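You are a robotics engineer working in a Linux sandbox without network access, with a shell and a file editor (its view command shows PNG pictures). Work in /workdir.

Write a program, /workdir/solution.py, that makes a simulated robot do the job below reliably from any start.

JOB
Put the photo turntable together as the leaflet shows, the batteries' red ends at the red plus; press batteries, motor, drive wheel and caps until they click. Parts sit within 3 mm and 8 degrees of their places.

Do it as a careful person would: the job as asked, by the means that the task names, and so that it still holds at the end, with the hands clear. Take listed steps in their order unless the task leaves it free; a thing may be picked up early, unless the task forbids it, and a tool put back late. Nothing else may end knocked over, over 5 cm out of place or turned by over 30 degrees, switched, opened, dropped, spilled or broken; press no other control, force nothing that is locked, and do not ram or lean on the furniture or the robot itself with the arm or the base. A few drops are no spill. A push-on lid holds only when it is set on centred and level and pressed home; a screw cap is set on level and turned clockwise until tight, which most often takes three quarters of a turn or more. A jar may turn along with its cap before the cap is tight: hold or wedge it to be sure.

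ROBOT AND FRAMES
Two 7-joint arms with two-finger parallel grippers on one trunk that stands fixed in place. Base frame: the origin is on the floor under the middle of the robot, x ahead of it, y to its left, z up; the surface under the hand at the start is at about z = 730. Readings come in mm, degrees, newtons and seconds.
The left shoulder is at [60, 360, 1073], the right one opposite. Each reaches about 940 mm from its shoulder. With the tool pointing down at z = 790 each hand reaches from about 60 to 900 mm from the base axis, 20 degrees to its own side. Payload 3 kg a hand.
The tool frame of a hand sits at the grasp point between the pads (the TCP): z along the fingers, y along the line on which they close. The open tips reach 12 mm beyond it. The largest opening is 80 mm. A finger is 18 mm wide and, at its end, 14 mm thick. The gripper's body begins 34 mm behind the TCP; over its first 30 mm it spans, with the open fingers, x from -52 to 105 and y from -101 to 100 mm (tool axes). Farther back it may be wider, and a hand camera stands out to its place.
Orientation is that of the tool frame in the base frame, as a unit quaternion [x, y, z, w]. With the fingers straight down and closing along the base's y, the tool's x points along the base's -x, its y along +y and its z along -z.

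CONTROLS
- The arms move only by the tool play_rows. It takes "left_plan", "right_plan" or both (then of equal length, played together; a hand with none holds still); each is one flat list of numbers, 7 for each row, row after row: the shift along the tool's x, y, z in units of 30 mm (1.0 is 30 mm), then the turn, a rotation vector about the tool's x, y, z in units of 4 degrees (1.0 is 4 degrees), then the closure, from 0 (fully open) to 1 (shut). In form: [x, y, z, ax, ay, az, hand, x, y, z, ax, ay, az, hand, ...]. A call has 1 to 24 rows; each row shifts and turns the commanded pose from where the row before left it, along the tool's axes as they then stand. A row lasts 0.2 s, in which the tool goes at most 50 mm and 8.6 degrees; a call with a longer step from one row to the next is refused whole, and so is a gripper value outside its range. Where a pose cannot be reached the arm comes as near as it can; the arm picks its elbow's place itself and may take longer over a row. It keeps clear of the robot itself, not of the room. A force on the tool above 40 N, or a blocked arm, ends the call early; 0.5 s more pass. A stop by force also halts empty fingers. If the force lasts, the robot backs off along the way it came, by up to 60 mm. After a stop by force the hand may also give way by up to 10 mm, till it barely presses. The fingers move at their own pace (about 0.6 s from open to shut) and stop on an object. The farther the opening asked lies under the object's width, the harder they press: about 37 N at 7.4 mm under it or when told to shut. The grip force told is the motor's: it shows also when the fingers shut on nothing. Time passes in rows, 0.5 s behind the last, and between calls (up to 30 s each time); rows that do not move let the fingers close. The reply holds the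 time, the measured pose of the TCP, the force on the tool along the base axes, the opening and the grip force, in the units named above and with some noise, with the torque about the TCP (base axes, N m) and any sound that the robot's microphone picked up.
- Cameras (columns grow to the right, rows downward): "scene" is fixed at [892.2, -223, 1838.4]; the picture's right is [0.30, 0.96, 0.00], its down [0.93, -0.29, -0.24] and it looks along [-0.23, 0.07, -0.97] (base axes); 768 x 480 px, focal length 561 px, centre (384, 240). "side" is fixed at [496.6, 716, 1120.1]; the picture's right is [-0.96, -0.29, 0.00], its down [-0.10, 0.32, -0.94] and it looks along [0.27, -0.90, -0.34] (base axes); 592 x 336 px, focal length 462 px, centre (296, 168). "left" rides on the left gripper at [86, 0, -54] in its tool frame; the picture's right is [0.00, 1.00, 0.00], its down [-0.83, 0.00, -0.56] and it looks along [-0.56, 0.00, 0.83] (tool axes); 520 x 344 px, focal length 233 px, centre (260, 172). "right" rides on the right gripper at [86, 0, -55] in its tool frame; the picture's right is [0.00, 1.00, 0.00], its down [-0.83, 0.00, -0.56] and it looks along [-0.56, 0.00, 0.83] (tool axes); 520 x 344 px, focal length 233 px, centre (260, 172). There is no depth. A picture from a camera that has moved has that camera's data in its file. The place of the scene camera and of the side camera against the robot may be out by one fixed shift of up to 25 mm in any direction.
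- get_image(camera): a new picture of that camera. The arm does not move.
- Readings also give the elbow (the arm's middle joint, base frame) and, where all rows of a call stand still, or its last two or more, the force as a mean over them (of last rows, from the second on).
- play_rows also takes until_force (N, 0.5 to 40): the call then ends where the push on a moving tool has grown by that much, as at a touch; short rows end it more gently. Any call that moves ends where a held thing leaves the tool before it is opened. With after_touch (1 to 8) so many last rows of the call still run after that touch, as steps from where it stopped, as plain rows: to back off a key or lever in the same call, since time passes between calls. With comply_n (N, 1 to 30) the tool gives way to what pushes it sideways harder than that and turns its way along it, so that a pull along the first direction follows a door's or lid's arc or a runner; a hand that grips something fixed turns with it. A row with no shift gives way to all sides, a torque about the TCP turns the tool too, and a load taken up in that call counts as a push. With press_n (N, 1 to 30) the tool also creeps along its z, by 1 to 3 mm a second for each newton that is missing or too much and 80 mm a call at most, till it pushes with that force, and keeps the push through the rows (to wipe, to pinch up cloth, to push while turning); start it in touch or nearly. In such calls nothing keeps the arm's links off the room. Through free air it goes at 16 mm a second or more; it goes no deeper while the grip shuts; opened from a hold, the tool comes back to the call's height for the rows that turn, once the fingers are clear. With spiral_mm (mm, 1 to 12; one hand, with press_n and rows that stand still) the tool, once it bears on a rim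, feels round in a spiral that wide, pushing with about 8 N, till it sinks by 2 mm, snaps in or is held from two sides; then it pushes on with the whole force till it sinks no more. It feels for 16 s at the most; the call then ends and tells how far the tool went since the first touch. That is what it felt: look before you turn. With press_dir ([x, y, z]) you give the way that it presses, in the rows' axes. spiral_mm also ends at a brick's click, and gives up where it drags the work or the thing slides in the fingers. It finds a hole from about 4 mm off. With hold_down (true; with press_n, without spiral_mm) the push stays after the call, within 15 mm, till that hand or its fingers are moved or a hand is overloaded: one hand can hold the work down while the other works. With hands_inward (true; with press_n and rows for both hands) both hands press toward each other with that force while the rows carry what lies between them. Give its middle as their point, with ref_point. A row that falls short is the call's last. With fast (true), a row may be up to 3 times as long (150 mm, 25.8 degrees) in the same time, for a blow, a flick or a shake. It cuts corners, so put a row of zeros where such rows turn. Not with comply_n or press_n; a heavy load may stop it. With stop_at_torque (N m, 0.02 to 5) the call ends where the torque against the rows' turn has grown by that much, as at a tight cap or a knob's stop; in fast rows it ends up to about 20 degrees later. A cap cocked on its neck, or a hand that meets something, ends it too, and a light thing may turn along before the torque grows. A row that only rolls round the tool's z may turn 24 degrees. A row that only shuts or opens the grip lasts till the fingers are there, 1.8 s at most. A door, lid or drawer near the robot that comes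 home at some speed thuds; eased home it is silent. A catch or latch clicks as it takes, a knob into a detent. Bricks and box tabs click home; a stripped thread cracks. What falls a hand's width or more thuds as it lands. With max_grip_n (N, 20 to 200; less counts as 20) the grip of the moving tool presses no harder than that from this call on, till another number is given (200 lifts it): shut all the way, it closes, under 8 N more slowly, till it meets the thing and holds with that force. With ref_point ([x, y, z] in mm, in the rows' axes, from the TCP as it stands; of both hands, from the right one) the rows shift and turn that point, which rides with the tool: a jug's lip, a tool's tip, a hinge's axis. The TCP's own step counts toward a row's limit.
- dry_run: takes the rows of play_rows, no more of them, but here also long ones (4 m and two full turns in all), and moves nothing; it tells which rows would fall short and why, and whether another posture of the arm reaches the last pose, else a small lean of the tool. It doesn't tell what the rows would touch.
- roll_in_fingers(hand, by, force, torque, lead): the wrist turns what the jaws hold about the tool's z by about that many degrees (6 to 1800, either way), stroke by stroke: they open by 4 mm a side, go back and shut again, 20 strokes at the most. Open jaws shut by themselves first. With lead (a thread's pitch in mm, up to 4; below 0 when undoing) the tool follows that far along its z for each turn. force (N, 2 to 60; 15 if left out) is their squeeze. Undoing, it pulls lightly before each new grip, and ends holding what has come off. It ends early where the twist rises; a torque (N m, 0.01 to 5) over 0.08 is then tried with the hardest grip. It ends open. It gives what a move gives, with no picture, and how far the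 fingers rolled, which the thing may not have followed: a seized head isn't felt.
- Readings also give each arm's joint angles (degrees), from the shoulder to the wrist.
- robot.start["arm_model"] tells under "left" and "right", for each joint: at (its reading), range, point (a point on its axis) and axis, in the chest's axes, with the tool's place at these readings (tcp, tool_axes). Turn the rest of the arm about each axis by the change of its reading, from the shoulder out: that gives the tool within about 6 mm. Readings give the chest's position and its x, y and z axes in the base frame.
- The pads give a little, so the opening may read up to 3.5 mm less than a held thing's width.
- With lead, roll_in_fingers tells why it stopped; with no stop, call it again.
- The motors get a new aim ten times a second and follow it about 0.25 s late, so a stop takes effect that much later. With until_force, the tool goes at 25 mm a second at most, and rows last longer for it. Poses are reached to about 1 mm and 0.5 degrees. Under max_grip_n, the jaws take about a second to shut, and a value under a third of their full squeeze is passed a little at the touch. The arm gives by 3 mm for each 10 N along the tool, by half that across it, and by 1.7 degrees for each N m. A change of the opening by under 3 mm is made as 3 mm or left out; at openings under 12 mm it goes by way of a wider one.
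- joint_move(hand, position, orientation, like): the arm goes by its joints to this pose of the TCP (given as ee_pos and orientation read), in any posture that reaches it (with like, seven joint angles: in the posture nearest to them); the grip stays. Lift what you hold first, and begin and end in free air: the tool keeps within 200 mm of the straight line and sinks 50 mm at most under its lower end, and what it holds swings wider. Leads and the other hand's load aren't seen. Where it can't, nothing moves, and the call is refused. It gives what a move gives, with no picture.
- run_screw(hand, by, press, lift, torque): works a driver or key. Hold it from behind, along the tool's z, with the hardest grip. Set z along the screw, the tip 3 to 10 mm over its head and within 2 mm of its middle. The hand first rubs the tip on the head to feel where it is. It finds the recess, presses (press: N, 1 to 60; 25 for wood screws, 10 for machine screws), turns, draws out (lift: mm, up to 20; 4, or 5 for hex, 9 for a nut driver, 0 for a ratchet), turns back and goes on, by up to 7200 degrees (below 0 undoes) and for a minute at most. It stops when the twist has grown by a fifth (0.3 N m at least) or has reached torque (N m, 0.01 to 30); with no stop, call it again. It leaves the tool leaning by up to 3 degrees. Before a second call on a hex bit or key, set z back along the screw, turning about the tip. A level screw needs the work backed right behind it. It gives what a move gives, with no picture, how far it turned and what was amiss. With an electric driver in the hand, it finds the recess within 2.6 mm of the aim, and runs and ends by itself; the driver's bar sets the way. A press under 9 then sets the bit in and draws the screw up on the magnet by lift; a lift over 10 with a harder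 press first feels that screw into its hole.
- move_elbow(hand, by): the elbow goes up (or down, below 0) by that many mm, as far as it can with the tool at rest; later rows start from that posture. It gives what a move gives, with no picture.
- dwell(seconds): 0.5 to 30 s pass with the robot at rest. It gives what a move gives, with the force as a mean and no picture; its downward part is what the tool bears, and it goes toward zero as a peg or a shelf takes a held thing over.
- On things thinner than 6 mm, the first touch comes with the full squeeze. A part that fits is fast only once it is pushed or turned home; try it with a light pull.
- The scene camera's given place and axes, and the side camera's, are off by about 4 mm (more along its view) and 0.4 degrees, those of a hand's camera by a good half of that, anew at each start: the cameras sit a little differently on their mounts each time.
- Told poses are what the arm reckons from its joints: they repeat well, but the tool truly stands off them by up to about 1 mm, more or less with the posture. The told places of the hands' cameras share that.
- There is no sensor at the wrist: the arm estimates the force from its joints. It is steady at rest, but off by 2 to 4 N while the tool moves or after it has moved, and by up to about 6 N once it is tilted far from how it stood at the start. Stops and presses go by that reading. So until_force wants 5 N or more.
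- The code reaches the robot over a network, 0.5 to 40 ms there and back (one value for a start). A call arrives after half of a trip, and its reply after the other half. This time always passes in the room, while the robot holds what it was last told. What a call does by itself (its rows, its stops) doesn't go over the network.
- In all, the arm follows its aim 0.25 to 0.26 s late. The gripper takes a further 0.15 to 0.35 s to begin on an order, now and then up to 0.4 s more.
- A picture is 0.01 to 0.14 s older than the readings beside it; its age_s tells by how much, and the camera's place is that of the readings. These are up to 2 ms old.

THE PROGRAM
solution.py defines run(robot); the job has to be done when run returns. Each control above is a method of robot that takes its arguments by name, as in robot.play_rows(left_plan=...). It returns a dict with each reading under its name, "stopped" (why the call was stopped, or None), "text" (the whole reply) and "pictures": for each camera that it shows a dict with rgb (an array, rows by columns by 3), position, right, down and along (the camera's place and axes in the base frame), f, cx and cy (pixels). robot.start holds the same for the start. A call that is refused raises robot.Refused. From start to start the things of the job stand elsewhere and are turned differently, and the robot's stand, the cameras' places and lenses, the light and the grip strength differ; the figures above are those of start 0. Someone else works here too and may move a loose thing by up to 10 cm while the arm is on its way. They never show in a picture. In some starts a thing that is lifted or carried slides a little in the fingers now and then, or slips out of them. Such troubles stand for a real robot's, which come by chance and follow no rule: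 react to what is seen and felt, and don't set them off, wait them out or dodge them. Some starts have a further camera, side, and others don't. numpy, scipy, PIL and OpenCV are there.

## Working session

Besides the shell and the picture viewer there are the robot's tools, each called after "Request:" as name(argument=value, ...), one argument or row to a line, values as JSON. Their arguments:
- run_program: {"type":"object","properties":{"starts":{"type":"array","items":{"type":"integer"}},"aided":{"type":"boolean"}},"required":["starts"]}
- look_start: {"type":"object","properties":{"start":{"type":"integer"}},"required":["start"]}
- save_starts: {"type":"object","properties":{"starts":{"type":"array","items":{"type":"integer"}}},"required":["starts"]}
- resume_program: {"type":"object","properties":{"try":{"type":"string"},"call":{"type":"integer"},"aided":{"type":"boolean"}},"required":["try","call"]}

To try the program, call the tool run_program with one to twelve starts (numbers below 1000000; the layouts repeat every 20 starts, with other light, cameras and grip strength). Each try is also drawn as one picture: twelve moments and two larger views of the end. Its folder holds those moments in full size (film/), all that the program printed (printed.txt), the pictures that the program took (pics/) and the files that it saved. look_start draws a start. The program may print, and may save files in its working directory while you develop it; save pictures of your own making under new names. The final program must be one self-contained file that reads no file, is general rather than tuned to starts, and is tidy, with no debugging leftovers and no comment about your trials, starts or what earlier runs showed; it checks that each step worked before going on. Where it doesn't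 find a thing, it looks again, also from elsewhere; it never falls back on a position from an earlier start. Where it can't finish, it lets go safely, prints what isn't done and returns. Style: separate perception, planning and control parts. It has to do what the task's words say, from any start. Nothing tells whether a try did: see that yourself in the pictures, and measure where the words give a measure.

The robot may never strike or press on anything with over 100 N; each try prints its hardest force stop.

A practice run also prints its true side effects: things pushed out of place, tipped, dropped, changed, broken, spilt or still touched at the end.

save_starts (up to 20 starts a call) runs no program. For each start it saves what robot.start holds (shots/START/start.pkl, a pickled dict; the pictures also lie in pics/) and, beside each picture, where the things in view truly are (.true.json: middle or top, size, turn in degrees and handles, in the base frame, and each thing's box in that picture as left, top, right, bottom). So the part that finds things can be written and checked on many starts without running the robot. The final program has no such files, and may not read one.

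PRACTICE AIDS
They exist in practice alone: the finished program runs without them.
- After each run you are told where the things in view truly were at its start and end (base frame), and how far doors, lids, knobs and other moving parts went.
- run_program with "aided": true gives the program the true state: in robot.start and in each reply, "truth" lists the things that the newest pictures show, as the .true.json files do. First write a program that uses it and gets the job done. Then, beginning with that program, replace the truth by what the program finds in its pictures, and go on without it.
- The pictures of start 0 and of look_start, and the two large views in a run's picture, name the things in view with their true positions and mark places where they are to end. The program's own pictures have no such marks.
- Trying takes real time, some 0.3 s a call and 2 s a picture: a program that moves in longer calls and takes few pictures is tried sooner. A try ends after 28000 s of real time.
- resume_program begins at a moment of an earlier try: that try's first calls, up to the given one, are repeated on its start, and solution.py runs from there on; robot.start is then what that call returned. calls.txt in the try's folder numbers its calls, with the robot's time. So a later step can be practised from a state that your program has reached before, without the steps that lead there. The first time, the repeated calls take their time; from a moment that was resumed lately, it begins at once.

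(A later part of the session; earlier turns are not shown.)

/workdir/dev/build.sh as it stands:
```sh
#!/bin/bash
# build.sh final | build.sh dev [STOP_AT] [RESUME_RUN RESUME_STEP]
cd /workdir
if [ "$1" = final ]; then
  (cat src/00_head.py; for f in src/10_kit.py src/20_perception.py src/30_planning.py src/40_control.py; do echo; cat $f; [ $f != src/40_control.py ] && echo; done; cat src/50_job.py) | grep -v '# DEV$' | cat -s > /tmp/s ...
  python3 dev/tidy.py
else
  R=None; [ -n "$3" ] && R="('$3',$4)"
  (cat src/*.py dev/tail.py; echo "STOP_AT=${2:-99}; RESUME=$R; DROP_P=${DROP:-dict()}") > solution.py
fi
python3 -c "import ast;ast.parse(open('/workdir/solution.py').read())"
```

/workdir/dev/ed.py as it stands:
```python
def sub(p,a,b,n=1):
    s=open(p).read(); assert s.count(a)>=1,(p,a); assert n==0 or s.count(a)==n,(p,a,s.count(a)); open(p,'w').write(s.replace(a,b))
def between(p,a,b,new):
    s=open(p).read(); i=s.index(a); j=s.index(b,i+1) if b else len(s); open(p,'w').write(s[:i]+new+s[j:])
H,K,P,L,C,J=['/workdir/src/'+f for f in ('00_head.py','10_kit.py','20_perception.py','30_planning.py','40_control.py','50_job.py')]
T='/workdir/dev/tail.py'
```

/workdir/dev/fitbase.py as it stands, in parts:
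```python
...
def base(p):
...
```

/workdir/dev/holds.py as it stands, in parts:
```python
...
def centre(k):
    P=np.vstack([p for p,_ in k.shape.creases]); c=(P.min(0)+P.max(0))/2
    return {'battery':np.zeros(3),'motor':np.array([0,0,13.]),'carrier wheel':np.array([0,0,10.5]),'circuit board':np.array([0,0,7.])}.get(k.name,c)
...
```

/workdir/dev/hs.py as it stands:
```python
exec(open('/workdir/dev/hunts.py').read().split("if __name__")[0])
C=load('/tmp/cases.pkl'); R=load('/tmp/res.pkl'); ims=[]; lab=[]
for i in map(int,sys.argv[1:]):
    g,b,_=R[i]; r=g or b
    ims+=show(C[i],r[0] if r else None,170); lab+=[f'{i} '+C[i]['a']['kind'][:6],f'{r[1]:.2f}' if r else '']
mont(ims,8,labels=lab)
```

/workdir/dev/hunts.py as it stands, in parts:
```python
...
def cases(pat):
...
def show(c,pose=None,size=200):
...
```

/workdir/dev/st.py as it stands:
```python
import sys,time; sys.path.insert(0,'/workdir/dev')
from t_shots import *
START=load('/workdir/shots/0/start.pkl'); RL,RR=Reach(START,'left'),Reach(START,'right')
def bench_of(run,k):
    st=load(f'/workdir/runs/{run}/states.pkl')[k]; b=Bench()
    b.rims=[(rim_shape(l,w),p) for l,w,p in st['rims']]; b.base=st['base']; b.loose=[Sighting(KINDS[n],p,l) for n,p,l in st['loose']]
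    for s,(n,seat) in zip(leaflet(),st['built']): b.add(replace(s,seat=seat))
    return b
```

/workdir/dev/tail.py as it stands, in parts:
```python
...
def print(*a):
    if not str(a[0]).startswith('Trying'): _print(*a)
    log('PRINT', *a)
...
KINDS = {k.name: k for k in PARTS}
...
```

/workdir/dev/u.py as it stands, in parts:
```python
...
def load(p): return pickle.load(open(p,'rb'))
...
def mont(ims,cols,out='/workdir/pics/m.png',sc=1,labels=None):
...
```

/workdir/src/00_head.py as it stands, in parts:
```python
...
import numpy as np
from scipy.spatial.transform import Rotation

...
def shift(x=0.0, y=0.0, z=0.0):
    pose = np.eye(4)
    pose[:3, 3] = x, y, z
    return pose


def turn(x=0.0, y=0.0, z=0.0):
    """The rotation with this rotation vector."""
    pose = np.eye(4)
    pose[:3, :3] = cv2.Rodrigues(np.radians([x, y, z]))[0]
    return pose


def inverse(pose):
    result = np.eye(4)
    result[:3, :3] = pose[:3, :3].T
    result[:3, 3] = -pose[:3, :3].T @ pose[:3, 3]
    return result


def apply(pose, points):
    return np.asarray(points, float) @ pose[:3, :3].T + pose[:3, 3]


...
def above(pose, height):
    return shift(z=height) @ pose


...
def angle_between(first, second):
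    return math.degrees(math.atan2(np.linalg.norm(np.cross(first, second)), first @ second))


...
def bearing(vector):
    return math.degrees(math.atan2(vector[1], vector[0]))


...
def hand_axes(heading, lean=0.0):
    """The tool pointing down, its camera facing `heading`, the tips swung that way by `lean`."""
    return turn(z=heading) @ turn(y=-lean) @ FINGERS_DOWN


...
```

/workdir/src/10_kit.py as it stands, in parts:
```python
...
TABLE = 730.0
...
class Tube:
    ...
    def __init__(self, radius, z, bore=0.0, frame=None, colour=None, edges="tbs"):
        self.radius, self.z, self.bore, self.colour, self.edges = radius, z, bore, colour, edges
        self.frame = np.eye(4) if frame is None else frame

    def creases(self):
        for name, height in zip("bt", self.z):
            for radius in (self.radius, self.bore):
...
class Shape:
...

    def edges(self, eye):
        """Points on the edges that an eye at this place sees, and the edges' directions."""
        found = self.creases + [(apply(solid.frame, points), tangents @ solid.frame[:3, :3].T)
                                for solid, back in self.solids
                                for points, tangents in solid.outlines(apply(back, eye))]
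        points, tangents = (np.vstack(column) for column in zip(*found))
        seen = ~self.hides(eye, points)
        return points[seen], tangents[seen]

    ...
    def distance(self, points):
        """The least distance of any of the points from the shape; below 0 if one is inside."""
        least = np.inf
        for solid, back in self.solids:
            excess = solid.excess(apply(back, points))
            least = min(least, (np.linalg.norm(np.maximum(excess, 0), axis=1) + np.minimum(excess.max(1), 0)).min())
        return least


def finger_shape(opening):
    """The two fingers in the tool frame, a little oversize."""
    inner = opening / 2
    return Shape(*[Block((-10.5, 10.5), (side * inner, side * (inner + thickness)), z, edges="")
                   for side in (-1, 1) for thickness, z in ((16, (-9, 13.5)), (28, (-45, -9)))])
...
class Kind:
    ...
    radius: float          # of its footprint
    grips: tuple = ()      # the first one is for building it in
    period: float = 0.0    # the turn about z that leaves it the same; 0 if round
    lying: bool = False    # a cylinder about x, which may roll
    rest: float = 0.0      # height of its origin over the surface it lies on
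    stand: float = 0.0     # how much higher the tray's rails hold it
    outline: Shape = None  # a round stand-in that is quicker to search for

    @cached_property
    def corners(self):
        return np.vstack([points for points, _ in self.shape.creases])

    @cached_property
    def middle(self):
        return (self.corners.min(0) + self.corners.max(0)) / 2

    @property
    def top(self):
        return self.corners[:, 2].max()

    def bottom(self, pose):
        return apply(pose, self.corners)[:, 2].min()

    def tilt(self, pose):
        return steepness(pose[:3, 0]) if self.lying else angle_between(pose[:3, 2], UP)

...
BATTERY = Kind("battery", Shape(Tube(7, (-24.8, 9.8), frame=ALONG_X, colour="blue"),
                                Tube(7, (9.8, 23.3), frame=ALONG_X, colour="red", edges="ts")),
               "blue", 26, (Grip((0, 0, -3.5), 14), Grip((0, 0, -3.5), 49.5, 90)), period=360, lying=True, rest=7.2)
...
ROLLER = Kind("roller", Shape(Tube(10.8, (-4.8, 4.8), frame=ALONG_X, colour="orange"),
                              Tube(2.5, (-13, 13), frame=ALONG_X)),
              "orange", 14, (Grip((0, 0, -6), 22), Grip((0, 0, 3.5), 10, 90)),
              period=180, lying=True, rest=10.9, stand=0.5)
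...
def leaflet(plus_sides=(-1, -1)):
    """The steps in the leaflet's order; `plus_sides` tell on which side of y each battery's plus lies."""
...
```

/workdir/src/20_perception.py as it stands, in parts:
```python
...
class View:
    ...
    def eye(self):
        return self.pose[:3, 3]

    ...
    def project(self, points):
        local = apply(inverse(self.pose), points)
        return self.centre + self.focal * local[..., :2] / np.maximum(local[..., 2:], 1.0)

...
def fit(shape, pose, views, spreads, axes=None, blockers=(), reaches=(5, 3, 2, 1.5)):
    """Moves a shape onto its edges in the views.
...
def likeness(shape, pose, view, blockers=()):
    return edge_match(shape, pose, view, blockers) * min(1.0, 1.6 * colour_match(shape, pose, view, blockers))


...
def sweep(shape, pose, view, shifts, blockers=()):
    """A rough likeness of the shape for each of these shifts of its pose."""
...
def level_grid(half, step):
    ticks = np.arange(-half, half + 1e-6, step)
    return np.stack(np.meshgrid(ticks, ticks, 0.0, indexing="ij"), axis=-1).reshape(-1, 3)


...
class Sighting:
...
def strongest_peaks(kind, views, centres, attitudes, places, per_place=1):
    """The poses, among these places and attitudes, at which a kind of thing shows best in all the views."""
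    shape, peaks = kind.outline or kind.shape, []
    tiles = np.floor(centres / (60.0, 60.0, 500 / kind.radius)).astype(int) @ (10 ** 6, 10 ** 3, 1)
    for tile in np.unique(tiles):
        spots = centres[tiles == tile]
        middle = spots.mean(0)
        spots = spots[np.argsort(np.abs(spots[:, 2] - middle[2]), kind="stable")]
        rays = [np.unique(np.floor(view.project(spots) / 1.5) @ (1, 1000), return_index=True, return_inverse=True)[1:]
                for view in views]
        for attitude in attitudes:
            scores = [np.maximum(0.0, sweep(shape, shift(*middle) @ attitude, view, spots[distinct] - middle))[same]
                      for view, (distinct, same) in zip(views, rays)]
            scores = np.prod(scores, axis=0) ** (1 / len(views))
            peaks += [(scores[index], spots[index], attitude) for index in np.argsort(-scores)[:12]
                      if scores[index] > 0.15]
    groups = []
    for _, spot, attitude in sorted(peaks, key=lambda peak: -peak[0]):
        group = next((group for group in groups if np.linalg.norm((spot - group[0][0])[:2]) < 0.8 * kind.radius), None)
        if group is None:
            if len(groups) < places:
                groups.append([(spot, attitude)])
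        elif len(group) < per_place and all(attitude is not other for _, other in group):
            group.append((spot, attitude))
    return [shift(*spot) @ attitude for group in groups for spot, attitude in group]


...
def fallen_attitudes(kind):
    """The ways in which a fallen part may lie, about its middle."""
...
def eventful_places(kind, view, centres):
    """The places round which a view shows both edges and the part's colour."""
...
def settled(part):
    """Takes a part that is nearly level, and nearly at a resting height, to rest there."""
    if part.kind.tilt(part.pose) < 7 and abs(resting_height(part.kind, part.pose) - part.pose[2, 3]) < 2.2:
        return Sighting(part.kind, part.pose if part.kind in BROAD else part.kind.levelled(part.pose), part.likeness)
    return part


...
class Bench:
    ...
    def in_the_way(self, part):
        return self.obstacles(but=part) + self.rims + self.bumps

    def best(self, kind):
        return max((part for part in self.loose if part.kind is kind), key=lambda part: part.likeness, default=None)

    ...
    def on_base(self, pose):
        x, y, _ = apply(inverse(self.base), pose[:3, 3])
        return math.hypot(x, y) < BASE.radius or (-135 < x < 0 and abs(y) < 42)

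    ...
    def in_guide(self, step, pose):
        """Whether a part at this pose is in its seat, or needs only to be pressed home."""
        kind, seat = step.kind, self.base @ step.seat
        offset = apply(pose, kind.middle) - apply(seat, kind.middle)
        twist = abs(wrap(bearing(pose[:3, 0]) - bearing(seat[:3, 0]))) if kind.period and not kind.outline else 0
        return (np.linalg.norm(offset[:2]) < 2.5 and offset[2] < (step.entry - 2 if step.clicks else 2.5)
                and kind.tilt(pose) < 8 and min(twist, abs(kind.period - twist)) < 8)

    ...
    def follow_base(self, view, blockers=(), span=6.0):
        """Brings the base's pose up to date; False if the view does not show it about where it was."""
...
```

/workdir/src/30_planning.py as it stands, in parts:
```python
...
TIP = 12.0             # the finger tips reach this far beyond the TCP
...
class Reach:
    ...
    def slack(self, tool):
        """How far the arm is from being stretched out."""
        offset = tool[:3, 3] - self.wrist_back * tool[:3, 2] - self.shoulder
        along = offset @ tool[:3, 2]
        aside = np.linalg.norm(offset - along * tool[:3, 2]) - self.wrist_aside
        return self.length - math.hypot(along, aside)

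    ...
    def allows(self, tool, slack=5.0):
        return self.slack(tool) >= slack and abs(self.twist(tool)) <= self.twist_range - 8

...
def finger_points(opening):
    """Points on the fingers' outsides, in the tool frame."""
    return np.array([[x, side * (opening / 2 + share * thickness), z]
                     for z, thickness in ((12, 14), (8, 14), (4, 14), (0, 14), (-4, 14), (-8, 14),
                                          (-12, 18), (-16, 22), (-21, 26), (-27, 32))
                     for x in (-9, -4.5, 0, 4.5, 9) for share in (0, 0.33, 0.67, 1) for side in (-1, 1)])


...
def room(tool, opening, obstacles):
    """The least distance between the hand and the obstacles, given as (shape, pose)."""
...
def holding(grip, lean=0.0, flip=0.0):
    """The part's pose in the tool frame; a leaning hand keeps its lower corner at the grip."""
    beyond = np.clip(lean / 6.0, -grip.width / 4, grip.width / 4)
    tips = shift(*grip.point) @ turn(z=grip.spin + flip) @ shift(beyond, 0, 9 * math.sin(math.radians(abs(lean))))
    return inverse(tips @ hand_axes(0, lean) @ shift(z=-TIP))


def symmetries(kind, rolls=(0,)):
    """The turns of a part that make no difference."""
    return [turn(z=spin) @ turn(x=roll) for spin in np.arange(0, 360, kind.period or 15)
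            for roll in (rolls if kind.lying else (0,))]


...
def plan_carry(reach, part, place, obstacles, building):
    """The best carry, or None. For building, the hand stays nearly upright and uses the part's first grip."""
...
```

```bash
cd /workdir && ls /tmp/cases.pkl; python3 dev/inj.py 023; cat dev/t_shots.py | head -40; cat dev/holds.py | head -30; cat dev/pm.py
```

```text
/tmp/cases.pkl
## 023_start203
0 battery 41  G 
2 motor 123 off [-24 -17] z755 tilt0 err 0.8 t6  
3 circuit 165 off [0 0] z752 tilt0 err 4.6 t63  
4 drive 190 off [-1  5] z739 tilt0 err 1.4 t0  
5 roller 231 off [-32 -59] z753 tilt5 err 1.2 t2 MG 
6 roller 302 off [0 0] z759 tilt15 err 44.8 t2 MIW 
7 roller 417 off [1 4] z769 tilt54 err 1.4 t50  
8 roller 490 off [ -5 -38] z746 tilt16 err 160.9 t44 MG 
9 roller 523  WGWGNNWNNNNN SKIP
10 roller 729  NNNNNNNNNNWN SKIP
13 red 961   
15 carrier 1012  CCCCCCCCCCCC SKIP
16 platter 1177 off [-2 89] z747 tilt3 err 0.9 t3 PPNNNNNNNNN SKIP
17 centre 1301  WWccWGcGGGW SKIP
## 023_start205
1 battery 99 off [-49   4] z737 tilt176 err 0.2 t0  
2 motor 156 off [ 3 -8] z743 tilt0 err 0.8 t0  
3 circuit 198 off [-23  61] z742 tilt0 err 115.6 t0 NNNW 
4 drive 334 off [  38 -102] z739 tilt0 err 0.9 t0  
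7 roller 415 off [ 61 -35] z759 tilt15 err 87.2 t53 GGG 
9 roller 521 off [  5 -21] z746 tilt95 err 0.7 t0 MMGGGWGGGWG SKIP
10 roller 730  GNNNGNNNNWWW SKIP
11 brass 946 off [-22 -38] z753 tilt0 err 1.0 t1 SKKKKKKKKKK SKIP
12 thrust 1202  LGWGWWGWGGGG SKIP
14 grey 1459  s 
15 carrier 1523 off [ 10 -78] z761 tilt17 err 0.5 t17  
17 centre 1623  CCCCCCCCCCC SKIP
## 023_start206
0 battery 58 off [-20  73] z742 tilt19 err 1.0 t0  
1 battery 105  LM 
2 motor 206 off [ 25 -59] z743 tilt87 err 83.8 t9 GWWGGGGWGWW SKIP
4 drive 408  cGWWGWWWNNNN SKIP
7 roller 705 off [-10 -74] z746 tilt122 err 1.8 t81 GGGMCCCCCCC SKIP
8 roller 878  CCCCCCCCCCCC SKIP
9 roller 1045  CCCCCCCCCCCC SKIP
10 roller 1212  CCCCCCCCCCCC SKIP
11 brass 1393 off [  26 -169] z745 tilt90 err 195.7 t0 GGWWGWGWWWG SKIP
12 thrust 1631 off [  6 -36] z741 tilt148 err 123.3 t97 WWGWGGGGWGW SKIP
14 grey 1858  SM 
16 platter 1973 off [ 0 58] z783 tilt2 err 0.7 t2 W 
17 centre 2016   
## 023_start215
0 battery 58 off [-85  65] z737 tilt0 err 0.6 t0  
1 battery 135 off [-6  6] z737 tilt10 err 0.3 t0  
2 motor 181 off [ 14 -19] z748 tilt0 err 0.8 t0 W 
7 roller 304 off [-36 -67] z747 tilt15 err 112.7 t0 G 
8 roller 378 off [72 68] z759 tilt15 err 122.3 t0  
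9 roller 417  GGWWWGNNGWWG SKIP
10 roller 652  NNNNWWWGWWsW SKIP
11 brass 938 off [0 0] z753 tilt0 err 0.9 t1 Ws 
12 thrust 959 off [ -1 -30] z738 tilt0 err 0.5 t0  
15 carrier 1026  CCCCCCCCCCCC SKIP
16 platter 1209 off [-12  64] z752 tilt6 err 0.7 t6 SPPNPPPPPPP SKIP
17 centre 1337  GGGWWGGGWGW SKIP
## 023_start218
0 battery 58 off [-55  94] z748 tilt57 err 0.6 t16  
3 circuit 161 off [-25  62] z742 tilt0 err 1.7 t0  
5 roller 222 off [-108  -23] z741 tilt125 err 2.6 t80  
6 roller 275 off [1 0] z759 tilt15 err 4.0 t30 WISSISISSSS SKIP
7 roller 589  L 
9 roller 683 off [ 23 -55] z753 tilt148 err 1.0 t2  
10 roller 740  NWNGWNNNWWWW SKIP
12 thrust 996 off [-11 -33] z739 tilt22 err 0.8 t21  
14 grey 1073   
## 023_start219
2 motor 130 off [-146  -94] z741 tilt145 err 175.0 t24 WGWGGWGWWWG SKIP
3 circuit 356 off [-4 11] z742 tilt0 err 19.7 t90 WW 
4 drive 453 off [  3 -10] z740 tilt151 err 0.3 t29 cMGGGGWGGWW SKIP
6 roller 714 off [-34 -80] z746 tilt61 err 7.9 t74 s 
7 roller 785 off [  7 -43] z753 tilt168 err 1.2 t0  
9 roller 876 off [81 34] z746 tilt6 err 1.3 t0  
10 roller 932 off [  18 -118] z746 tilt50 err 144.9 t0 CCCCCCCCCCC SKIP
11 brass 1097  W 
13 red 1162   
import sys,time; sys.path.insert(0,'/workdir/dev')
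from ov import *
def pose_of(st,side):
    pose=shift(*st[side+'_ee_pos']); pose[:3,:3]=Rotation.from_quat(st[side+'_orientation']).as_matrix(); return pose
def startviews(n):
    st=load(f'/workdir/shots/{n}/start.pkl')
    for side in ('left','right'):
        pic=st['pictures'][side]; t=pose_of(st,side)
        yield View(pic,Camera(inverse(t)@camera_pose(pic),table_colour(st['pictures']['left'] if side=='left' else pic)),t,80)
if __name__=='__main__':
  for n in map(int,sys.argv[1:]):
    b=Bench(); b.base=shift(810,-220,730)
    v=next(startviews(n)); b.scan(v,(BATTERY,BOARD,RED_CAP,GREY_CAP,RING,CENTRE_CAP,MOTOR,BEARING,ROLLER,BUSH))
    print(n,' '.join(f'{p.kind.name[:5]}:{p.likeness:.2f}' for p in sorted(b.loose,key=lambda p:p.kind.name)))
import sys; sys.path.insert(0,'/workdir/dev')
from ov import *
NAME={'red cap':'power cap','grey cap':'speed knob'}
def centre(k):
    P=np.vstack([p for p,_ in k.shape.creases]); c=(P.min(0)+P.max(0))/2
    return {'battery':np.zeros(3),'motor':np.array([0,0,13.]),'carrier wheel':np.array([0,0,10.5]),'circuit board':np.array([0,0,7.])}.get(k.name,c)
def truth_of(m,pose):
    th=m['truth']['things'] if isinstance(m['truth'],dict) else m['truth']
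    c=[t for t in th or [] if t['name']==NAME.get(m['kind'],m['kind'])]
    return min(c,key=lambda t:np.linalg.norm(t['centre']-pose[:3,3])) if c else None
if __name__=='__main__':
  for run in sys.argv[2:]:
    for m in load(f'runs/{run}/marks.pkl'):
        if m['tag']==sys.argv[1]:
            t=truth_of(m,m['pose']); k=KINDS[m['kind']]
            if t:
                a=apply(inverse(m['tool']),t['centre']); b=apply(inverse(m['tool'])@m['pose'],centre(k))
                print(m['n'],m['kind'][:7],'true',a.round(1),'est',b.round(1),'tilt',t['tilt'],t['foot_top_z'])
import sys; sys.path.insert(0,'/workdir/dev')
from u import *
import glob
# pm.py RUN cols idx... (idx: k-th picture taken by the program; negative from the end)
fs=[f for f in sorted(glob.glob(f'/workdir/runs/{sys.argv[1]}/pics/*.png'),key=lambda f:int(f.split('/')[-1].split('_')[0])) if '/000_' not in f]
sel=[fs[int(i)] for i in sys.argv[3:]]
mont([gam(np.array(Image.open(f).convert('RGB')),0.75) for f in sel],int(sys.argv[2]),labels=[f.split('/')[-1][:-4] for f in sel])
```

```bash
cd /workdir && python3 dev/hunts.py all 8 9 38 && python3 dev/hs.py 8 9 38
```

```text
8 203 roller 120 [ 816 -264  741] good 0.00 t0 bad 0.00 d0 3s
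9 203 roller 175 [ 816 -264  741] good 0.00 t0 bad 0.38 d8 4s
38 206 thrust bearing 120 [ 753 -309  741] good 0.00 t0 bad 0.57 d162 13s
0 ok 
```

View /workdir/pics/m.png

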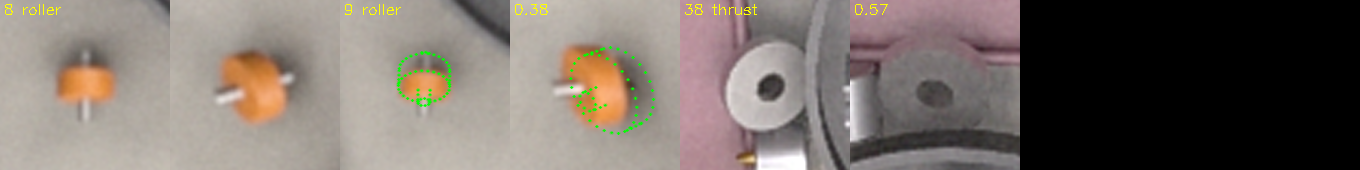

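```bash
cd /workdir && cat > /tmp/d8.py <<'E'
exec(open('/workdir/dev/hunts.py').read().split("if __name__")[0])
C=load('/tmp/cases.pkl'); c=C[8]; k=ROLLER; print(c['true'])
vs=[mk(c['a']),mk(c['b'])]; ce=np.array(c['true']['centre'])
print([ (v.eye.round(), v.project(ce).round(1), v.hsv[tuple(v.project(ce).astype(int)[::-1])]) for v in vs], c['place'])
step=2.0; place=c['place']; span=120
centres = np.vstack([level_grid(span, step) + (*place[:2], TABLE + height) for height in np.arange(3, 66, step)])
for v in vs:
    centres=eventful_places(k,v,centres); print(len(centres), np.linalg.norm(centres-ce,axis=1).min() if len(centres) else None)
for pose in strongest_peaks(k, vs, centres, fallen_attitudes(k), 10, 6):
    p2=fit(k.shape,pose,vs,(3,3,3,10,10,10),reaches=(3,2.5,2,1.5))
    print(pose[:3,3].round(),k.tilt(pose).__round__(),bearing(pose[:3,0]).__round__(),p2[:3,3].round(1),round(k.tilt(p2)),[round(likeness(k.shape,p2,v),2) for v in vs],k.bottom(p2).round(1))
E
python3 /tmp/d8.py
```

```text
{'name': 'roller', 'centre': [816.0, -264.0, 741.0], 'size': [26.0, 22.0, 22.0], 'yaw': -180.0, 'tilt': 47, 'foot_top_z': [723.0, 759.0]}
[(array([ 653., -262.,  954.]), array([260.3, 185. ]), array([24.891363  ,  0.68267477,  1.4196327 ], dtype=float32)), (array([ 740., -350.,  954.]), array([181.3, 121.1]), array([24.524252  ,  0.72131586,  1.3191025 ], dtype=float32))] [ 760.4 -263.2  899.8]
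24796 0.8944271909999159
12424 0.8944271909999159
[ 816. -263.  733.] 68 0 [ 815.8 -263.8  737.5] 67 [0.44, 0.41] 724.6
[ 818. -263.  733.] 90 0 [ 815.4 -263.6  737.8] 81 [0.62, 0.5] 724.5
[ 814. -265.  735.] 68 -160 [ 815.  -263.9  737.4] 78 [0.58, 0.45] 724.2
[ 818. -263.  733.] 68 120 [ 815.  -263.2  738.4] 72 [0.47, 0.56] 725.3
[ 814. -263.  735.] 68 160 [ 815.2 -263.6  737.7] 79 [0.59, 0.48] 724.5
[ 814. -265.  735.] 68 -40 [ 816.9 -264.4  734.1] 70 [0.49, 0.35] 721.1
[ 732. -223.  753.] 0 60 [ 732.7 -223.1  753.2] 4 [0.53, 0.62] 742.2
[ 732. -225.  757.] 45 42 [ 732.9 -223.3  753.6] 44 [0.46, 0.46] 742.5
[ 734. -225.  755.] 45 64 [ 732.4 -222.9  752.7] 49 [0.3, 0.49] 741.3
[ 732. -223.  753.] 45 85 [ 731.8 -223.2  752.7] 51 [0.3, 0.48] 741.1
[ 734. -223.  753.] 0 45 [ 732.7 -223.1  753.3] 4 [0.52, 0.63] 742.3
[ 732. -225.  753.] 90 0 [ 732.4 -223.8  751.6] 79 [0.34, 0.33] 738.4
[ 774. -207.  759.] 0 150 [ 773.7 -207.4  759.3] 1 [0.45, 0.54] 748.4
[ 770. -205.  759.] 45 21 [ 772.4 -206.9  760.4] 44 [0.4, 0.38] 749.4
[ 772. -205.  757.] 22 -16 [ 772.3 -206.9  759.8] 8 [0.45, 0.44] 748.5
[ 776. -203.  751.] 45 0 [ 775.9 -206.1  756.5] 37 [0.47, 0.38] 745.0
[ 770. -211.  769.] 22 131 [ 769.3 -212.3  769. ] 17 [0.44, 0.3] 757.3
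[ 778. -207.  759.] 45 85 [ 775.7 -209.1  760.5] 53 [0.44, 0.33] 748.7
[ 770. -143.  765.] 22 49 [ 773.7 -140.7  763.2] 22 [0.35, 0.49] 751.4
[ 770. -143.  765.] 22 65 [ 773.6 -140.7  763. ] 25 [0.33, 0.48] 751.2
[ 774. -143.  765.] 45 0 [ 775.  -142.2  765.7] 40 [0.41, 0.35] 754.3
[ 770. -143.  765.] 0 30 [ 774.4 -137.9  760.5] 1 [0.54, 0.45] 749.7
[ 770. -143.  765.] 0 45 [ 774.  -139.8  762.1] 1 [0.38, 0.43] 751.3
[ 774. -143.  765.] 45 21 [ 774.1 -139.5  762. ] 50 [0.3, 0.4] 750.6
[ 768. -217.  779.] 45 42 [ 767.6 -218.1  777.9] 54 [0.2, 0.33] 766.0
[ 804. -265.  749.] 45 64 [ 806.2 -264.   746.9] 42 [0.31, 0.22] 735.7
[ 806. -269.  755.] 0 90 [ 806.2 -269.4  756.8] 2 [0.22, 0.32] 745.9
[ 804. -263.  753.] 68 80 [ 804.5 -263.5  750. ] 77 [0.36, 0.08] 736.8
[ 804. -263.  749.] 22 -65 [ 803.9 -264.4  749.4] 19 [0.32, 0.2] 737.6
[ 802. -265.  751.] 68 -40 [ 801.9 -265.5  751.3] 64 [0.34, 0.12] 738.6
[ 802. -265.  751.] 68 0 [ 801.8 -266.2  749.8] 73 [0.25, 0.11] 736.6
[ 744. -215.  743.] 68 0 [ 745.3 -214.2  741.7] 65 [0.19, 0.16] 728.9
[ 734. -211.  737.] 22 -131 [ 733.4 -210.9  736.7] 14 [0.16, 0.45] 725.1
[ 742. -215.  747.] 45 127 [ 742.3 -215.4  747.4] 45 [0.22, 0.22] 736.4
[ 744. -217.  743.] 68 -40 [ 745.3 -214.3  741.5] 64 [0.24, 0.2] 728.7
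[ 742. -215.  747.] 68 40 [ 742.6 -214.9  747. ] 74 [0.22, 0.2] 733.8
[ 742. -217.  747.] 45 64 [ 743.5 -217.   744.9] 38 [0.19, 0.09] 733.4
[ 780. -197.  749.] 45 -21 [ 778.8 -199.1  752.7] 45 [0.15, 0.29] 741.7
[ 780. -197.  743.] 45 42 [ 780.3 -194.4  742.2] 40 [0.07, 0.29] 730.9
[ 780. -197.  749.] 22 33 [ 780.2 -199.7  750.8] 27 [0.21, 0.18] 739.0
[ 782. -199.  739.] 45 -85 [ 786.  -200.3  737.6] 34 [0.26, 0.02] 726.0
[ 780. -197.  749.] 45 85 [ 780.7 -197.6  751.2] 41 [0.09, 0.22] 739.9
[ 782. -199.  739.] 22 -33 [ 782.6 -200.2  739.8] 14 [0.23, 0.12] 728.2
```

```bash
cd /workdir && cat > /tmp/d8.py <<'E'
exec(open('/workdir/dev/hunts.py').read().split("if __name__")[0])
C=load('/tmp/cases.pkl'); c=C[8]; k=ROLLER
vs=[mk(c['a']),mk(c['b'])]; ce=np.array(c['true']['centre'])
ims=[]
for pose in (shift(*ce), shift(*ce)@turn(y=47), shift(*ce)@turn(y=-47),shift(816,-263,733)@turn(y=68)):
    print([sweep(k.shape,pose,v,level_grid(2,1)).max().round(2) for v in vs])
    p2=fit(k.shape,pose,vs,(3,3,3,10,10,10),reaches=(3,2.5,2,1.5))
    print(p2[:3,3].round(1),round(k.tilt(p2)),[round(likeness(k.shape,p2,v),2) for v in vs],k.bottom(p2).round(1))
    ims+=show(c,p2,300)
mont(ims,4)
E
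python3 /tmp/d8.py
```

```text
[np.float64(0.18), np.float64(0.18)]
[ 816.1 -263.7  740.2] 7 [0.28, 0.45] 729.0
[np.float64(0.29), np.float64(0.37)]
[ 816.4 -263.8  739.5] 41 [0.42, 0.34] 728.3
[np.float64(0.36), np.float64(0.44)]
[ 816.4 -263.7  741. ] 43 [0.45, 0.55] 729.9
[np.float64(0.46), np.float64(0.26)]
[ 815.8 -263.8  737.5] 67 [0.45, 0.42] 724.6
```

View /workdir/pics/m.png

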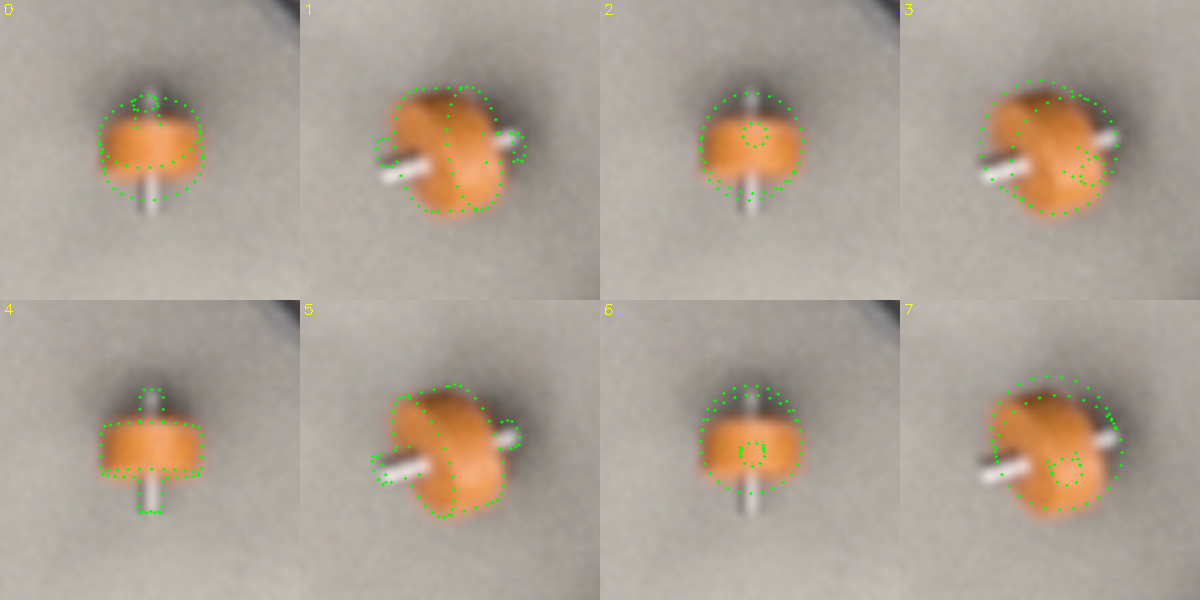

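```bash
cd /workdir && cat > /tmp/e.py <<'E'
exec(open('/workdir/dev/ed.py').read())
sub(P,"""            scores = np.prod(scores, axis=0) ** (1 / len(views))
""","""            scores = np.prod(scores, axis=0) ** (1 / len(views)) * (spots[:, 2] + kind.bottom(attitude) > TABLE - 2)
""")
E
python3 /tmp/e.py; dev/build.sh dev; sed -n 1,200p runs/023_start203/log.txt | grep -n -A12 "=== step 0" | cut -c1-220; cat > /tmp/d5.py <<'E'
exec(open('/workdir/dev/st.py').read())
b=bench_of('023_start203',0); p=b.best(BATTERY); print(p.pose[:3,3],BATTERY.bottom(p.pose),bearing(p.pose[:3,0]))
s=leaflet()[0]; seat=b.base@s.seat
for g in BATTERY.grips:
  for lean in (0,-8,-20):
    h=holding(g,lean); 
    for same in symmetries(BATTERY):
        t=p.pose@same@inverse(h); print(g.spin,lean,RR.allows(t),round(RR.slack(t)),round(RL.slack(t)),apply(t,finger_points(26))[:,2].min().round(2),room(t,g.width+7,b.in_the_way(p)).round(1))
E
python3 /tmp/d5.py; head -5 dev/ov.py
```

```text
11:  41 === step 0 battery t 72.90
12-  44 PRINT Trying again, as the fingers cannot get at the battery
13-  48 strays (([678.75 212.42 742.91] 0 0.64) ([678.75 212.42 742.91] 0 0.64) ([674.93 215.86 750.43] 37 0.49))
14-  50 spot left [723.36 40.21 742.20] [0.00 0.00 0.00]
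15-  52 observe battery [678.74 211.80 742.37] [-0.00 -0.00 -92.18] 0.82
16-  52 take (-92.18 [-0.00 0.00 0.00]) 26 7.70 3.00
17-  55    free z -0.19
18-  55 observe battery [678.83 211.60 742.20] [-0.00 -0.00 -91.95] 0.86
19-  56    home_in [0.07 0.20 0.60] [-0.08 -0.24 -0.15]
20-  57    home_in [0.07 0.00 0.10] [-0.00 -0.16 -0.15]
21-  58    at grasp [-0.33 0.30 0.20]
22-  59 closed 13.20 30.70
23-  62    held [-0.00 -0.01 -0.51] 0.76 | slid -0.58 0.61 0.79
[678.78328249 212.71745953 742.02441822] 735.1307581247863 -91.8070583819916
0.0 0 False -45 159 738.52 10.3
0.0 -8 False -27 153 738.52 10.3
0.0 -20 False -4 141 738.52 10.3
90 0 False -45 159 738.52 6.7
90 -8 False -65 133 738.52 6.7
90 -20 False -98 89 738.52 6.7
import sys; sys.path.insert(0,'/workdir/dev')
from u import load,mont,gam
exec(''.join(open(f'/workdir/src/{f}').read() for f in ('00_head.py','10_kit.py','20_perception.py','30_planning.py')))
def log(*a): pass
def mark(*a): pass
```

```bash
cd /workdir && python3 dev/hunts.py run
```

```text
6 203 roller 120 [ 773 -209  759] good 0.50 t2 bad 0.48 d45 3s
7 203 roller 175 [ 773 -209  759] good 0.52 t1 bad 0.45 d7 3s
8 203 roller 120 [ 816 -264  741] good 0.38 t63 bad 0.36 d9 4s
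9 203 roller 175 [ 816 -264  741] good 0.40 t72 bad 0.43 d4 4s
12 203 roller 175 [ 694 -375  746] good 0.00 t0 bad 0.40 d283 4s
21 205 drive wheel 120 [ 802 -366  739] good 0.00 t0 bad 0.33 d23 1s
30 206 motor 120 [ 779 -314  743] good 0.60 t77 bad 0.58 d84 13s
31 206 motor 175 [ 779 -314  743] good 0.00 t0 bad 0.62 d83 16s
32 206 drive wheel 120 [ 748 -236  746] good 0.00 t0 bad 0.41 d20 1s
33 206 drive wheel 175 [ 748 -236  746] good 0.00 t0 bad 0.37 d23 2s
35 206 roller 175 [ 694 -358  746] good 0.00 t0 bad 0.30 d160 3s
38 206 thrust bearing 120 [ 753 -309  741] good 0.00 t0 bad 0.58 d84 18s
39 206 thrust bearing 175 [ 753 -309  741] good 0.00 t0 bad 0.77 d318 18s
56 218 roller 120 [ 810 -235  759] good 0.50 t1 bad 0.44 d4 3s
57 218 roller 175 [ 810 -235  759] good 0.51 t6 bad 0.44 d4 4s
59 218 roller 175 [ 646 -614  746] good 0.36 t66 bad 0.38 d5 4s
62 218 thrust bearing 120 [ 734 -307  739] good 0.61 t22 bad 0.58 d167 16s
63 219 motor 175 [ 602 -332  741] good 0.00 t0 bad 0.62 d175 17s
64 219 motor 120 [ 602 -332  741] good 0.00 t0 bad 0.45 d144 13s
71 219 roller 175 [ 757 -375  746] good 0.00 t0 bad 0.00 d0 2s
76 219 roller 120 [ 692 -617  746] good 0.00 t0 bad 0.00 d0 1s
77 219 roller 175 [ 692 -617  746] good 0.39 t69 bad 0.38 d9 2s
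57 ok 0:mot0.76/0.62 1:cir0.69/0.48 2:cir0.65/0.50 3:dri0.85/0.36 4:rol0.63/0.00 5:rol0.53/0.00 10:rol0.69/0.00 11:rol0.55/0.39 13:rol0.56/0.35 14:rol0.59/0.41 15:pla0.85/0.00 16:pla0.82/0.00 17:bat0.83/0.54 18:mot0.69/0.51 19:cir0.75/0.40 20:cir0.76/0.47 22:rol0.80/0.31 23:rol0.81/0.35 24:rol0.51/0.32 25:rol0.58/0.00 26:bra0.73/0.59 27:car0.69/0.00 28:bat0.85/0.59 29:bat0.79/0.53 34:rol0.70/0.37 36:bra0.73/0.65 37:bra0.68/0.50 40:pla0.91/0.00 41:pla0.96/0.41 42:bat0.83/0.44 43:bat0.88/0.51 44:mot0.83/0.55 45:mot0.85/0.60 46:bra0.86/0.50 47:bra0.93/0.53 48:bra0.93/0.51 49:thr0.88/0.53 50:pla0.97/0.00 51:pla0.98/0.00 52:bat0.75/0.53 53:cir0.73/0.42 54:rol0.56/0.00 55:rol0.54/0.32 58:rol0.54/0.31 60:rol0.52/0.34 61:rol0.56/0.35 65:cir0.78/0.00 66:cir0.69/0.45 67:dri0.89/0.36 68:dri0.87/0.65 69:dri0.84/0.66 70:rol0.68/0.54 72:rol0.62/0.00 73:rol0.59/0.41 74:rol0.58/0.37 75:rol0.66/0.37 78:bra0.83/0.61
```

```bash
cd /workdir && cat > dev/hb.py <<'E'
exec(open('/workdir/dev/hunts.py').read().split("if __name__")[0])
C=load('/tmp/cases.pkl'); R=load('/tmp/res.pkl'); ims=[]; lab=[]
for a in sys.argv[1:]:
    i=int(a.strip('b')); g,b,_=R[i]; c=dict(C[i]); r=g
    if 'b' in a: r=b; c['true']=dict(centre=b[0][:3,3])
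    ims+=show(c,r[0] if r else None,170); lab+=[f'{a} '+C[i]['a']['kind'][:6],f'{r[1]:.2f}' if r else '']
mont(ims,8,labels=lab)
E
python3 dev/hb.py 39b 31b 63b 62b 0b 36b 68b 12 21 32 35 71 76 64 30 59
```

```text
(no output)
```

View /workdir/pics/m.png

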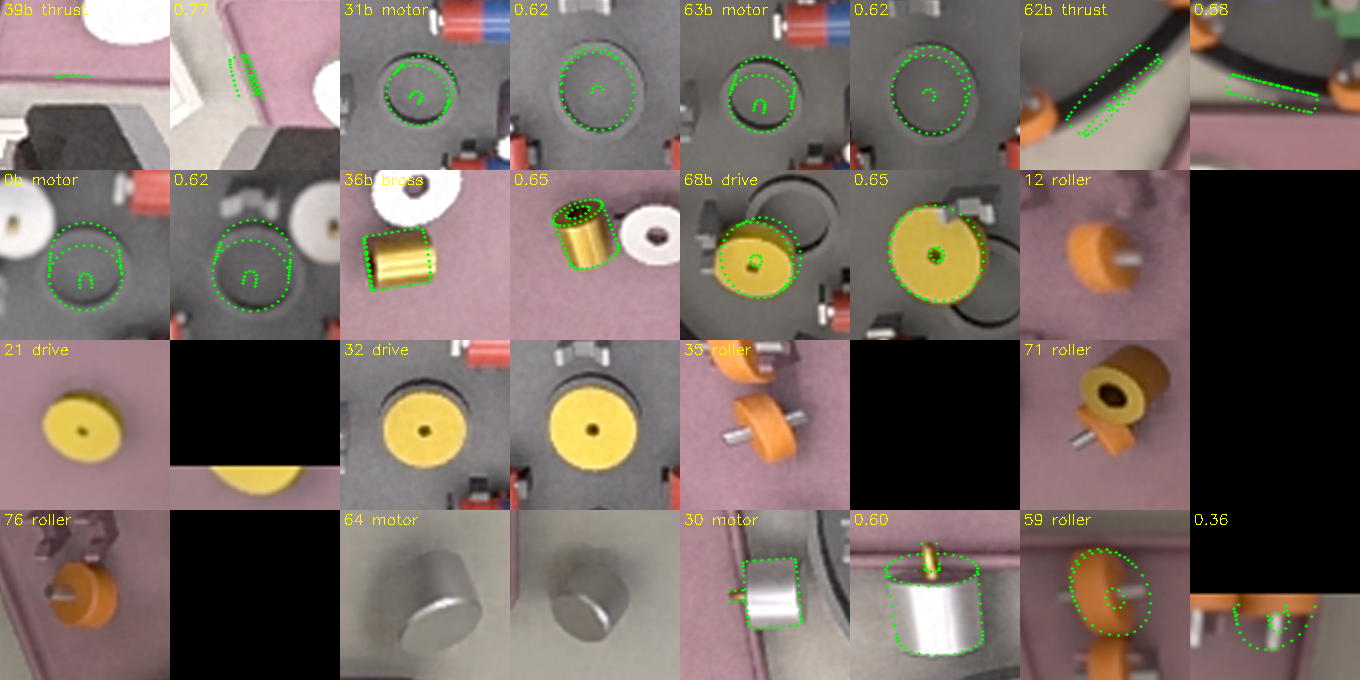

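```bash
cd /workdir && cat > dev/hg.py <<'E'
exec(open('/workdir/dev/hunts.py').read().split("if __name__")[0])
C=load('/tmp/cases.pkl'); R=load('/tmp/res.pkl'); seen=[]
def prep(i):
    c=C[i]; g=R[i][0]; k=KINDS[c['a']['kind']]; b=bench_of(c['run'],c['a']['step'])
    th=[np.array(t['centre']) for t in (c['a']['truth']['things'] if isinstance(c['a']['truth'],dict) else c['a']['truth']) if t['name']==c['true']['name']]
    b.loose=[p for p in b.loose if p.kind is not k or any(np.linalg.norm(apply(p.pose,centre(k))-x)<7 for x in th)]
    vs=[mk(c['a']),mk(c['b'])]
    if b.on_base(shift(*c['place'])): b.follow_base(vs[0],span=12)
    p=settled(Sighting(k,g[0],g[1],True)); return c,k,b,p
if __name__=='__main__':
  for i in [int(a) for a in sys.argv[1:]] or sorted(R):
    if not R[i][0] or R[i][0][1]<0.45: continue
    c,k,b,p=prep(i)
    if any(np.linalg.norm(p.pose[:3,3]-s)<4 for s in seen): continue
    seen.append(p.pose[:3,3]); s=leaflet()[c['a']['step']]; seat=above(b.base@s.seat,s.release); t=time.time()
    if b.in_guide(s,p.pose): continue
    r='build' if plan_carry(RR,p,seat,b.in_the_way(p),True) else 'move' if plan_carry(RR,p,shift(620,-120,730+k.rest),b.in_the_way(p),False) else 'left' if plan_carry(RL,p,shift(620,-20,730+k.rest),b.in_the_way(p),False) else 'NONE'
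    print(i,k.name,apply(inverse(b.base),p.pose[:3,3]).round(),'tilt',round(k.tilt(p.pose)),p.askew,r,f'{time.time()-t:.1f}s')
E
python3 dev/hg.py
```

```text
0 motor [-23. -57.  12.] tilt 2 True build 5.3s
3 drive wheel [  95. -225.    4.] tilt 0 False build 0.2s
4 roller [ 20. -52.  24.] tilt 2 True left 8.1s
10 roller [-3. 74. 40.] tilt 50 True build 0.3s
11 roller [ -16. -204.   15.] tilt 0 False build 0.9s
13 roller [ 22. -53.  25.] tilt 4 True NONE 8.1s
15 platter ring [-20. 183.  11.] tilt 3 False build 1.8s
17 battery [-79.  87.   7.] tilt 0 False move 0.8s
18 motor [  30. -108.    0.] tilt 0 False build 5.1s
19 circuit board [-68. 214.   4.] tilt 0 False build 0.2s
22 roller [-13. -11.  30.] tilt 53 True NONE 2.4s
24 roller [ -67. -185.   15.] tilt 0 False build 0.2s
26 brass bush [-24. -61.  13.] tilt 1 True build 1.8s
27 carrier wheel [  19. -107.   21.] tilt 17 True build 0.1s
28 battery [-34. 234.  12.] tilt 0 False move 0.3s
29 battery [-48.  25.  25.] tilt 3 True build 0.4s
30 motor [  33. -102.   10.] tilt 77 True NONE 0.9s
34 roller [ -54. -158.   16.] tilt 42 True NONE 3.1s
36 brass bush [  26. -229.   14.] tilt 88 True NONE 0.5s
40 platter ring [ 37. 379.  11.] tilt 4 False move 0.2s
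42 battery [-63.  93.   7.] tilt 0 False move 0.8s
43 battery [-126.   87.    7.] tilt 0 False build 0.5s
44 motor [ 103. -190.    4.] tilt 0 False build 1.9s
45 motor [  97. -181.    5.] tilt 0 False build 1.9s
46 brass bush [  46. -156.   15.] tilt 89 True move 0.8s
47 brass bush [  60. -188.    6.] tilt 0 False build 0.6s
49 thrust bearing [  -5. -140.    5.] tilt 0 False build 0.7s
50 platter ring [-28. 175.  15.] tilt 6 True build 1.7s
52 battery [-34. 125.  18.] tilt 16 True build 0.6s
54 roller [-117.  -85.    9.] tilt 0 False build 0.2s
58 roller [ -96. -417.   15.] tilt 0 False move 0.4s
60 roller [-39. -69.  23.] tilt 2 True move 7.2s
62 thrust bearing [ -13. -109.    7.] tilt 22 True build 0.7s
65 circuit board [-56. 194.   5.] tilt 0 False build 0.2s
67 drive wheel [  20. -112.    7.] tilt 29 True move 2.5s
68 drive wheel [ 11. -49.  18.] tilt 11 True build 1.7s
70 roller [  -9. -168.   16.] tilt 43 True move 3.2s
72 roller [  39. -157.   16.] tilt 0 False build 0.2s
73 roller [-30. -61.  22.] tilt 0 True move 6.7s
75 roller [  -5. -167.   15.] tilt 0 False move 2.0s
78 brass bush [ -74. -191.    5.] tilt 0 False build 0.6s
```

```bash
cd /workdir && cat > /tmp/e.py <<'E'
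exec(open('/workdir/dev/ed.py').read())
sub(K,'''        least = np.inf
        for solid, back in self.solids:
            excess = solid.excess(apply(back, points))
            least = min(least, (np.linalg.norm(np.maximum(excess, 0), axis=1) + np.minimum(excess.max(1), 0)).min())
        return least
''','''        least = np.inf
        middles, radii = self.spheres
        bounds = cdist(middles, points).min(1) - radii
        for index in np.argsort(bounds):
            if bounds[index] > least:
                break
            solid, back = self.solids[index]
            excess = solid.excess(apply(back, points))
            least = min(least, (np.linalg.norm(np.maximum(excess, 0), axis=1) + np.minimum(excess.max(1), 0)).min())
        return least
''')
sub(K,'''    def edges(self, eye):
        """Points on''','''    @cached_property
    def spheres(self):
        """The middles and radii of spheres round the solids."""
        return (np.array([apply(solid.frame, solid.bounds.mean(1)) for solid, _ in self.solids]),
                np.array([np.linalg.norm(np.ptp(solid.bounds, axis=1)) / 2 for solid, _ in self.solids]))

    def edges(self, eye):
        """Points on''')
sub(K,'''        self.frame = np.eye(4) if frame is None else frame

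    def creases(self):
        for name''','''        self.bounds = np.array([(-radius, radius), (-radius, radius), z], float)
        self.frame = np.eye(4) if frame is None else frame

    def creases(self):
        for name''')
sub(H,"from scipy.spatial.transform import Rotation","from scipy.spatial.distance import cdist\nfrom scipy.spatial.transform import Rotation")
E
python3 /tmp/e.py; cat > /tmp/f.py <<'E'
exec(open('/workdir/dev/hg.py').read().split("if __name__=='__main__':\n  for")[0])
for i in (13,22,30,34,36,4,60):
    c,k,b,p=prep(i); t=time.time(); obs=b.in_the_way(p)
    corners=apply(p.pose,k.corners); middle=apply(p.pose,k.middle); axis=p.pose[:3,0 if k.lying else 2]; res=[]
    for heading in range(0,180,15):
        for lean in (0,15,-15):
            axes=hand_axes(heading,lean); local=(corners-middle)@axes[:3,:3]
            near=local[np.abs(local[:,0])<10]
            for depth in (4,0,-3):
              for side in (0,-5,5):
                w=np.ptp(near[:,1]); tool=shift(*middle)@axes@shift(side,(near[:,1].max()+near[:,1].min())/2,depth-TIP)
                res.append((room(tool,w+4,obs),heading,lean,depth,side,w,angle_between(axis,axes[:3,1])))
    res.sort(reverse=True); print(i,k.name,round(time.time()-t,1),[np.round(r,1).tolist() for r in res[:2]],[np.round(r,1).tolist() for r in res if r[3]==4][:2])
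E
python3 /tmp/f.py;  python3 dev/hg.py 0 4 13 18 60; python3 dev/hb.py 13 22 30 34 36 4 60 68
```

```text
13 roller 0.5 [[1.2, 165.0, 0.0, -3.0, 5.0, 26.3, 163.4], [0.9, 0.0, 0.0, -3.0, -5.0, 24.8, 31.3]] [[0.9, 0.0, 0.0, 4.0, -5.0, 24.8, 31.3], [0.9, 0.0, -15.0, 4.0, -5.0, 24.8, 31.3]]
22 roller 0.5 [[0.4, 165.0, 0.0, -3.0, -5.0, 22.3, 95.0], [0.2, 165.0, 0.0, 0.0, -5.0, 22.3, 95.0]] [[-2.2, 0.0, -15.0, 4.0, 5.0, 22.2, 94.1], [-2.7, 150.0, 0.0, 4.0, 0.0, 23.2, 103.8]]
30 motor 0.9 [[6.2, 90.0, -15.0, -3.0, 5.0, 24.6, 87.2], [4.1, 105.0, -15.0, -3.0, -5.0, 27.9, 72.6]] [[2.6, 90.0, 0.0, 4.0, -5.0, 24.6, 87.2], [2.0, 90.0, 15.0, 4.0, -5.0, 24.6, 87.2]]
34 roller 0.8 [[10.9, 150.0, 15.0, -3.0, 5.0, 23.2, 123.7], [9.9, 150.0, 0.0, -3.0, 5.0, 23.2, 123.7]] [[6.7, 150.0, -15.0, 4.0, 5.0, 23.2, 123.7], [6.4, 135.0, -15.0, 4.0, 5.0, 23.6, 114.2]]
36 brass bush 0.8 [[15.6, 15.0, -15.0, -3.0, -5.0, 24.0, 6.0], [14.5, 15.0, 0.0, -3.0, -5.0, 24.0, 6.0]] [[13.7, 15.0, 0.0, 4.0, -5.0, 24.0, 6.0], [12.9, 15.0, -15.0, 4.0, -5.0, 24.0, 6.0]]
4 roller 0.8 [[0.8, 165.0, 0.0, -3.0, 5.0, 26.1, 159.2], [0.6, 0.0, 0.0, -3.0, -5.0, 24.0, 35.8]] [[0.5, 0.0, 0.0, 4.0, -5.0, 24.0, 35.8], [0.5, 0.0, -15.0, 4.0, -5.0, 24.0, 35.8]]
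60 roller 0.6 [[2.5, 45.0, -15.0, -3.0, 5.0, 23.7, 37.1], [2.5, 30.0, 0.0, -3.0, -5.0, 25.9, 22.1]] [[-0.8, 30.0, 0.0, 4.0, -5.0, 25.9, 22.1], [-0.8, 90.0, 0.0, 4.0, 5.0, 22.7, 82.0]]
0 motor [-23. -57.  12.] tilt 2 True build 2.1s
4 roller [ 20. -52.  24.] tilt 2 True left 3.1s
13 roller [ 22. -53.  25.] tilt 4 True NONE 2.3s
18 motor [  30. -108.    0.] tilt 0 False build 1.8s
60 roller [-39. -69.  23.] tilt 2 True move 1.9s
```

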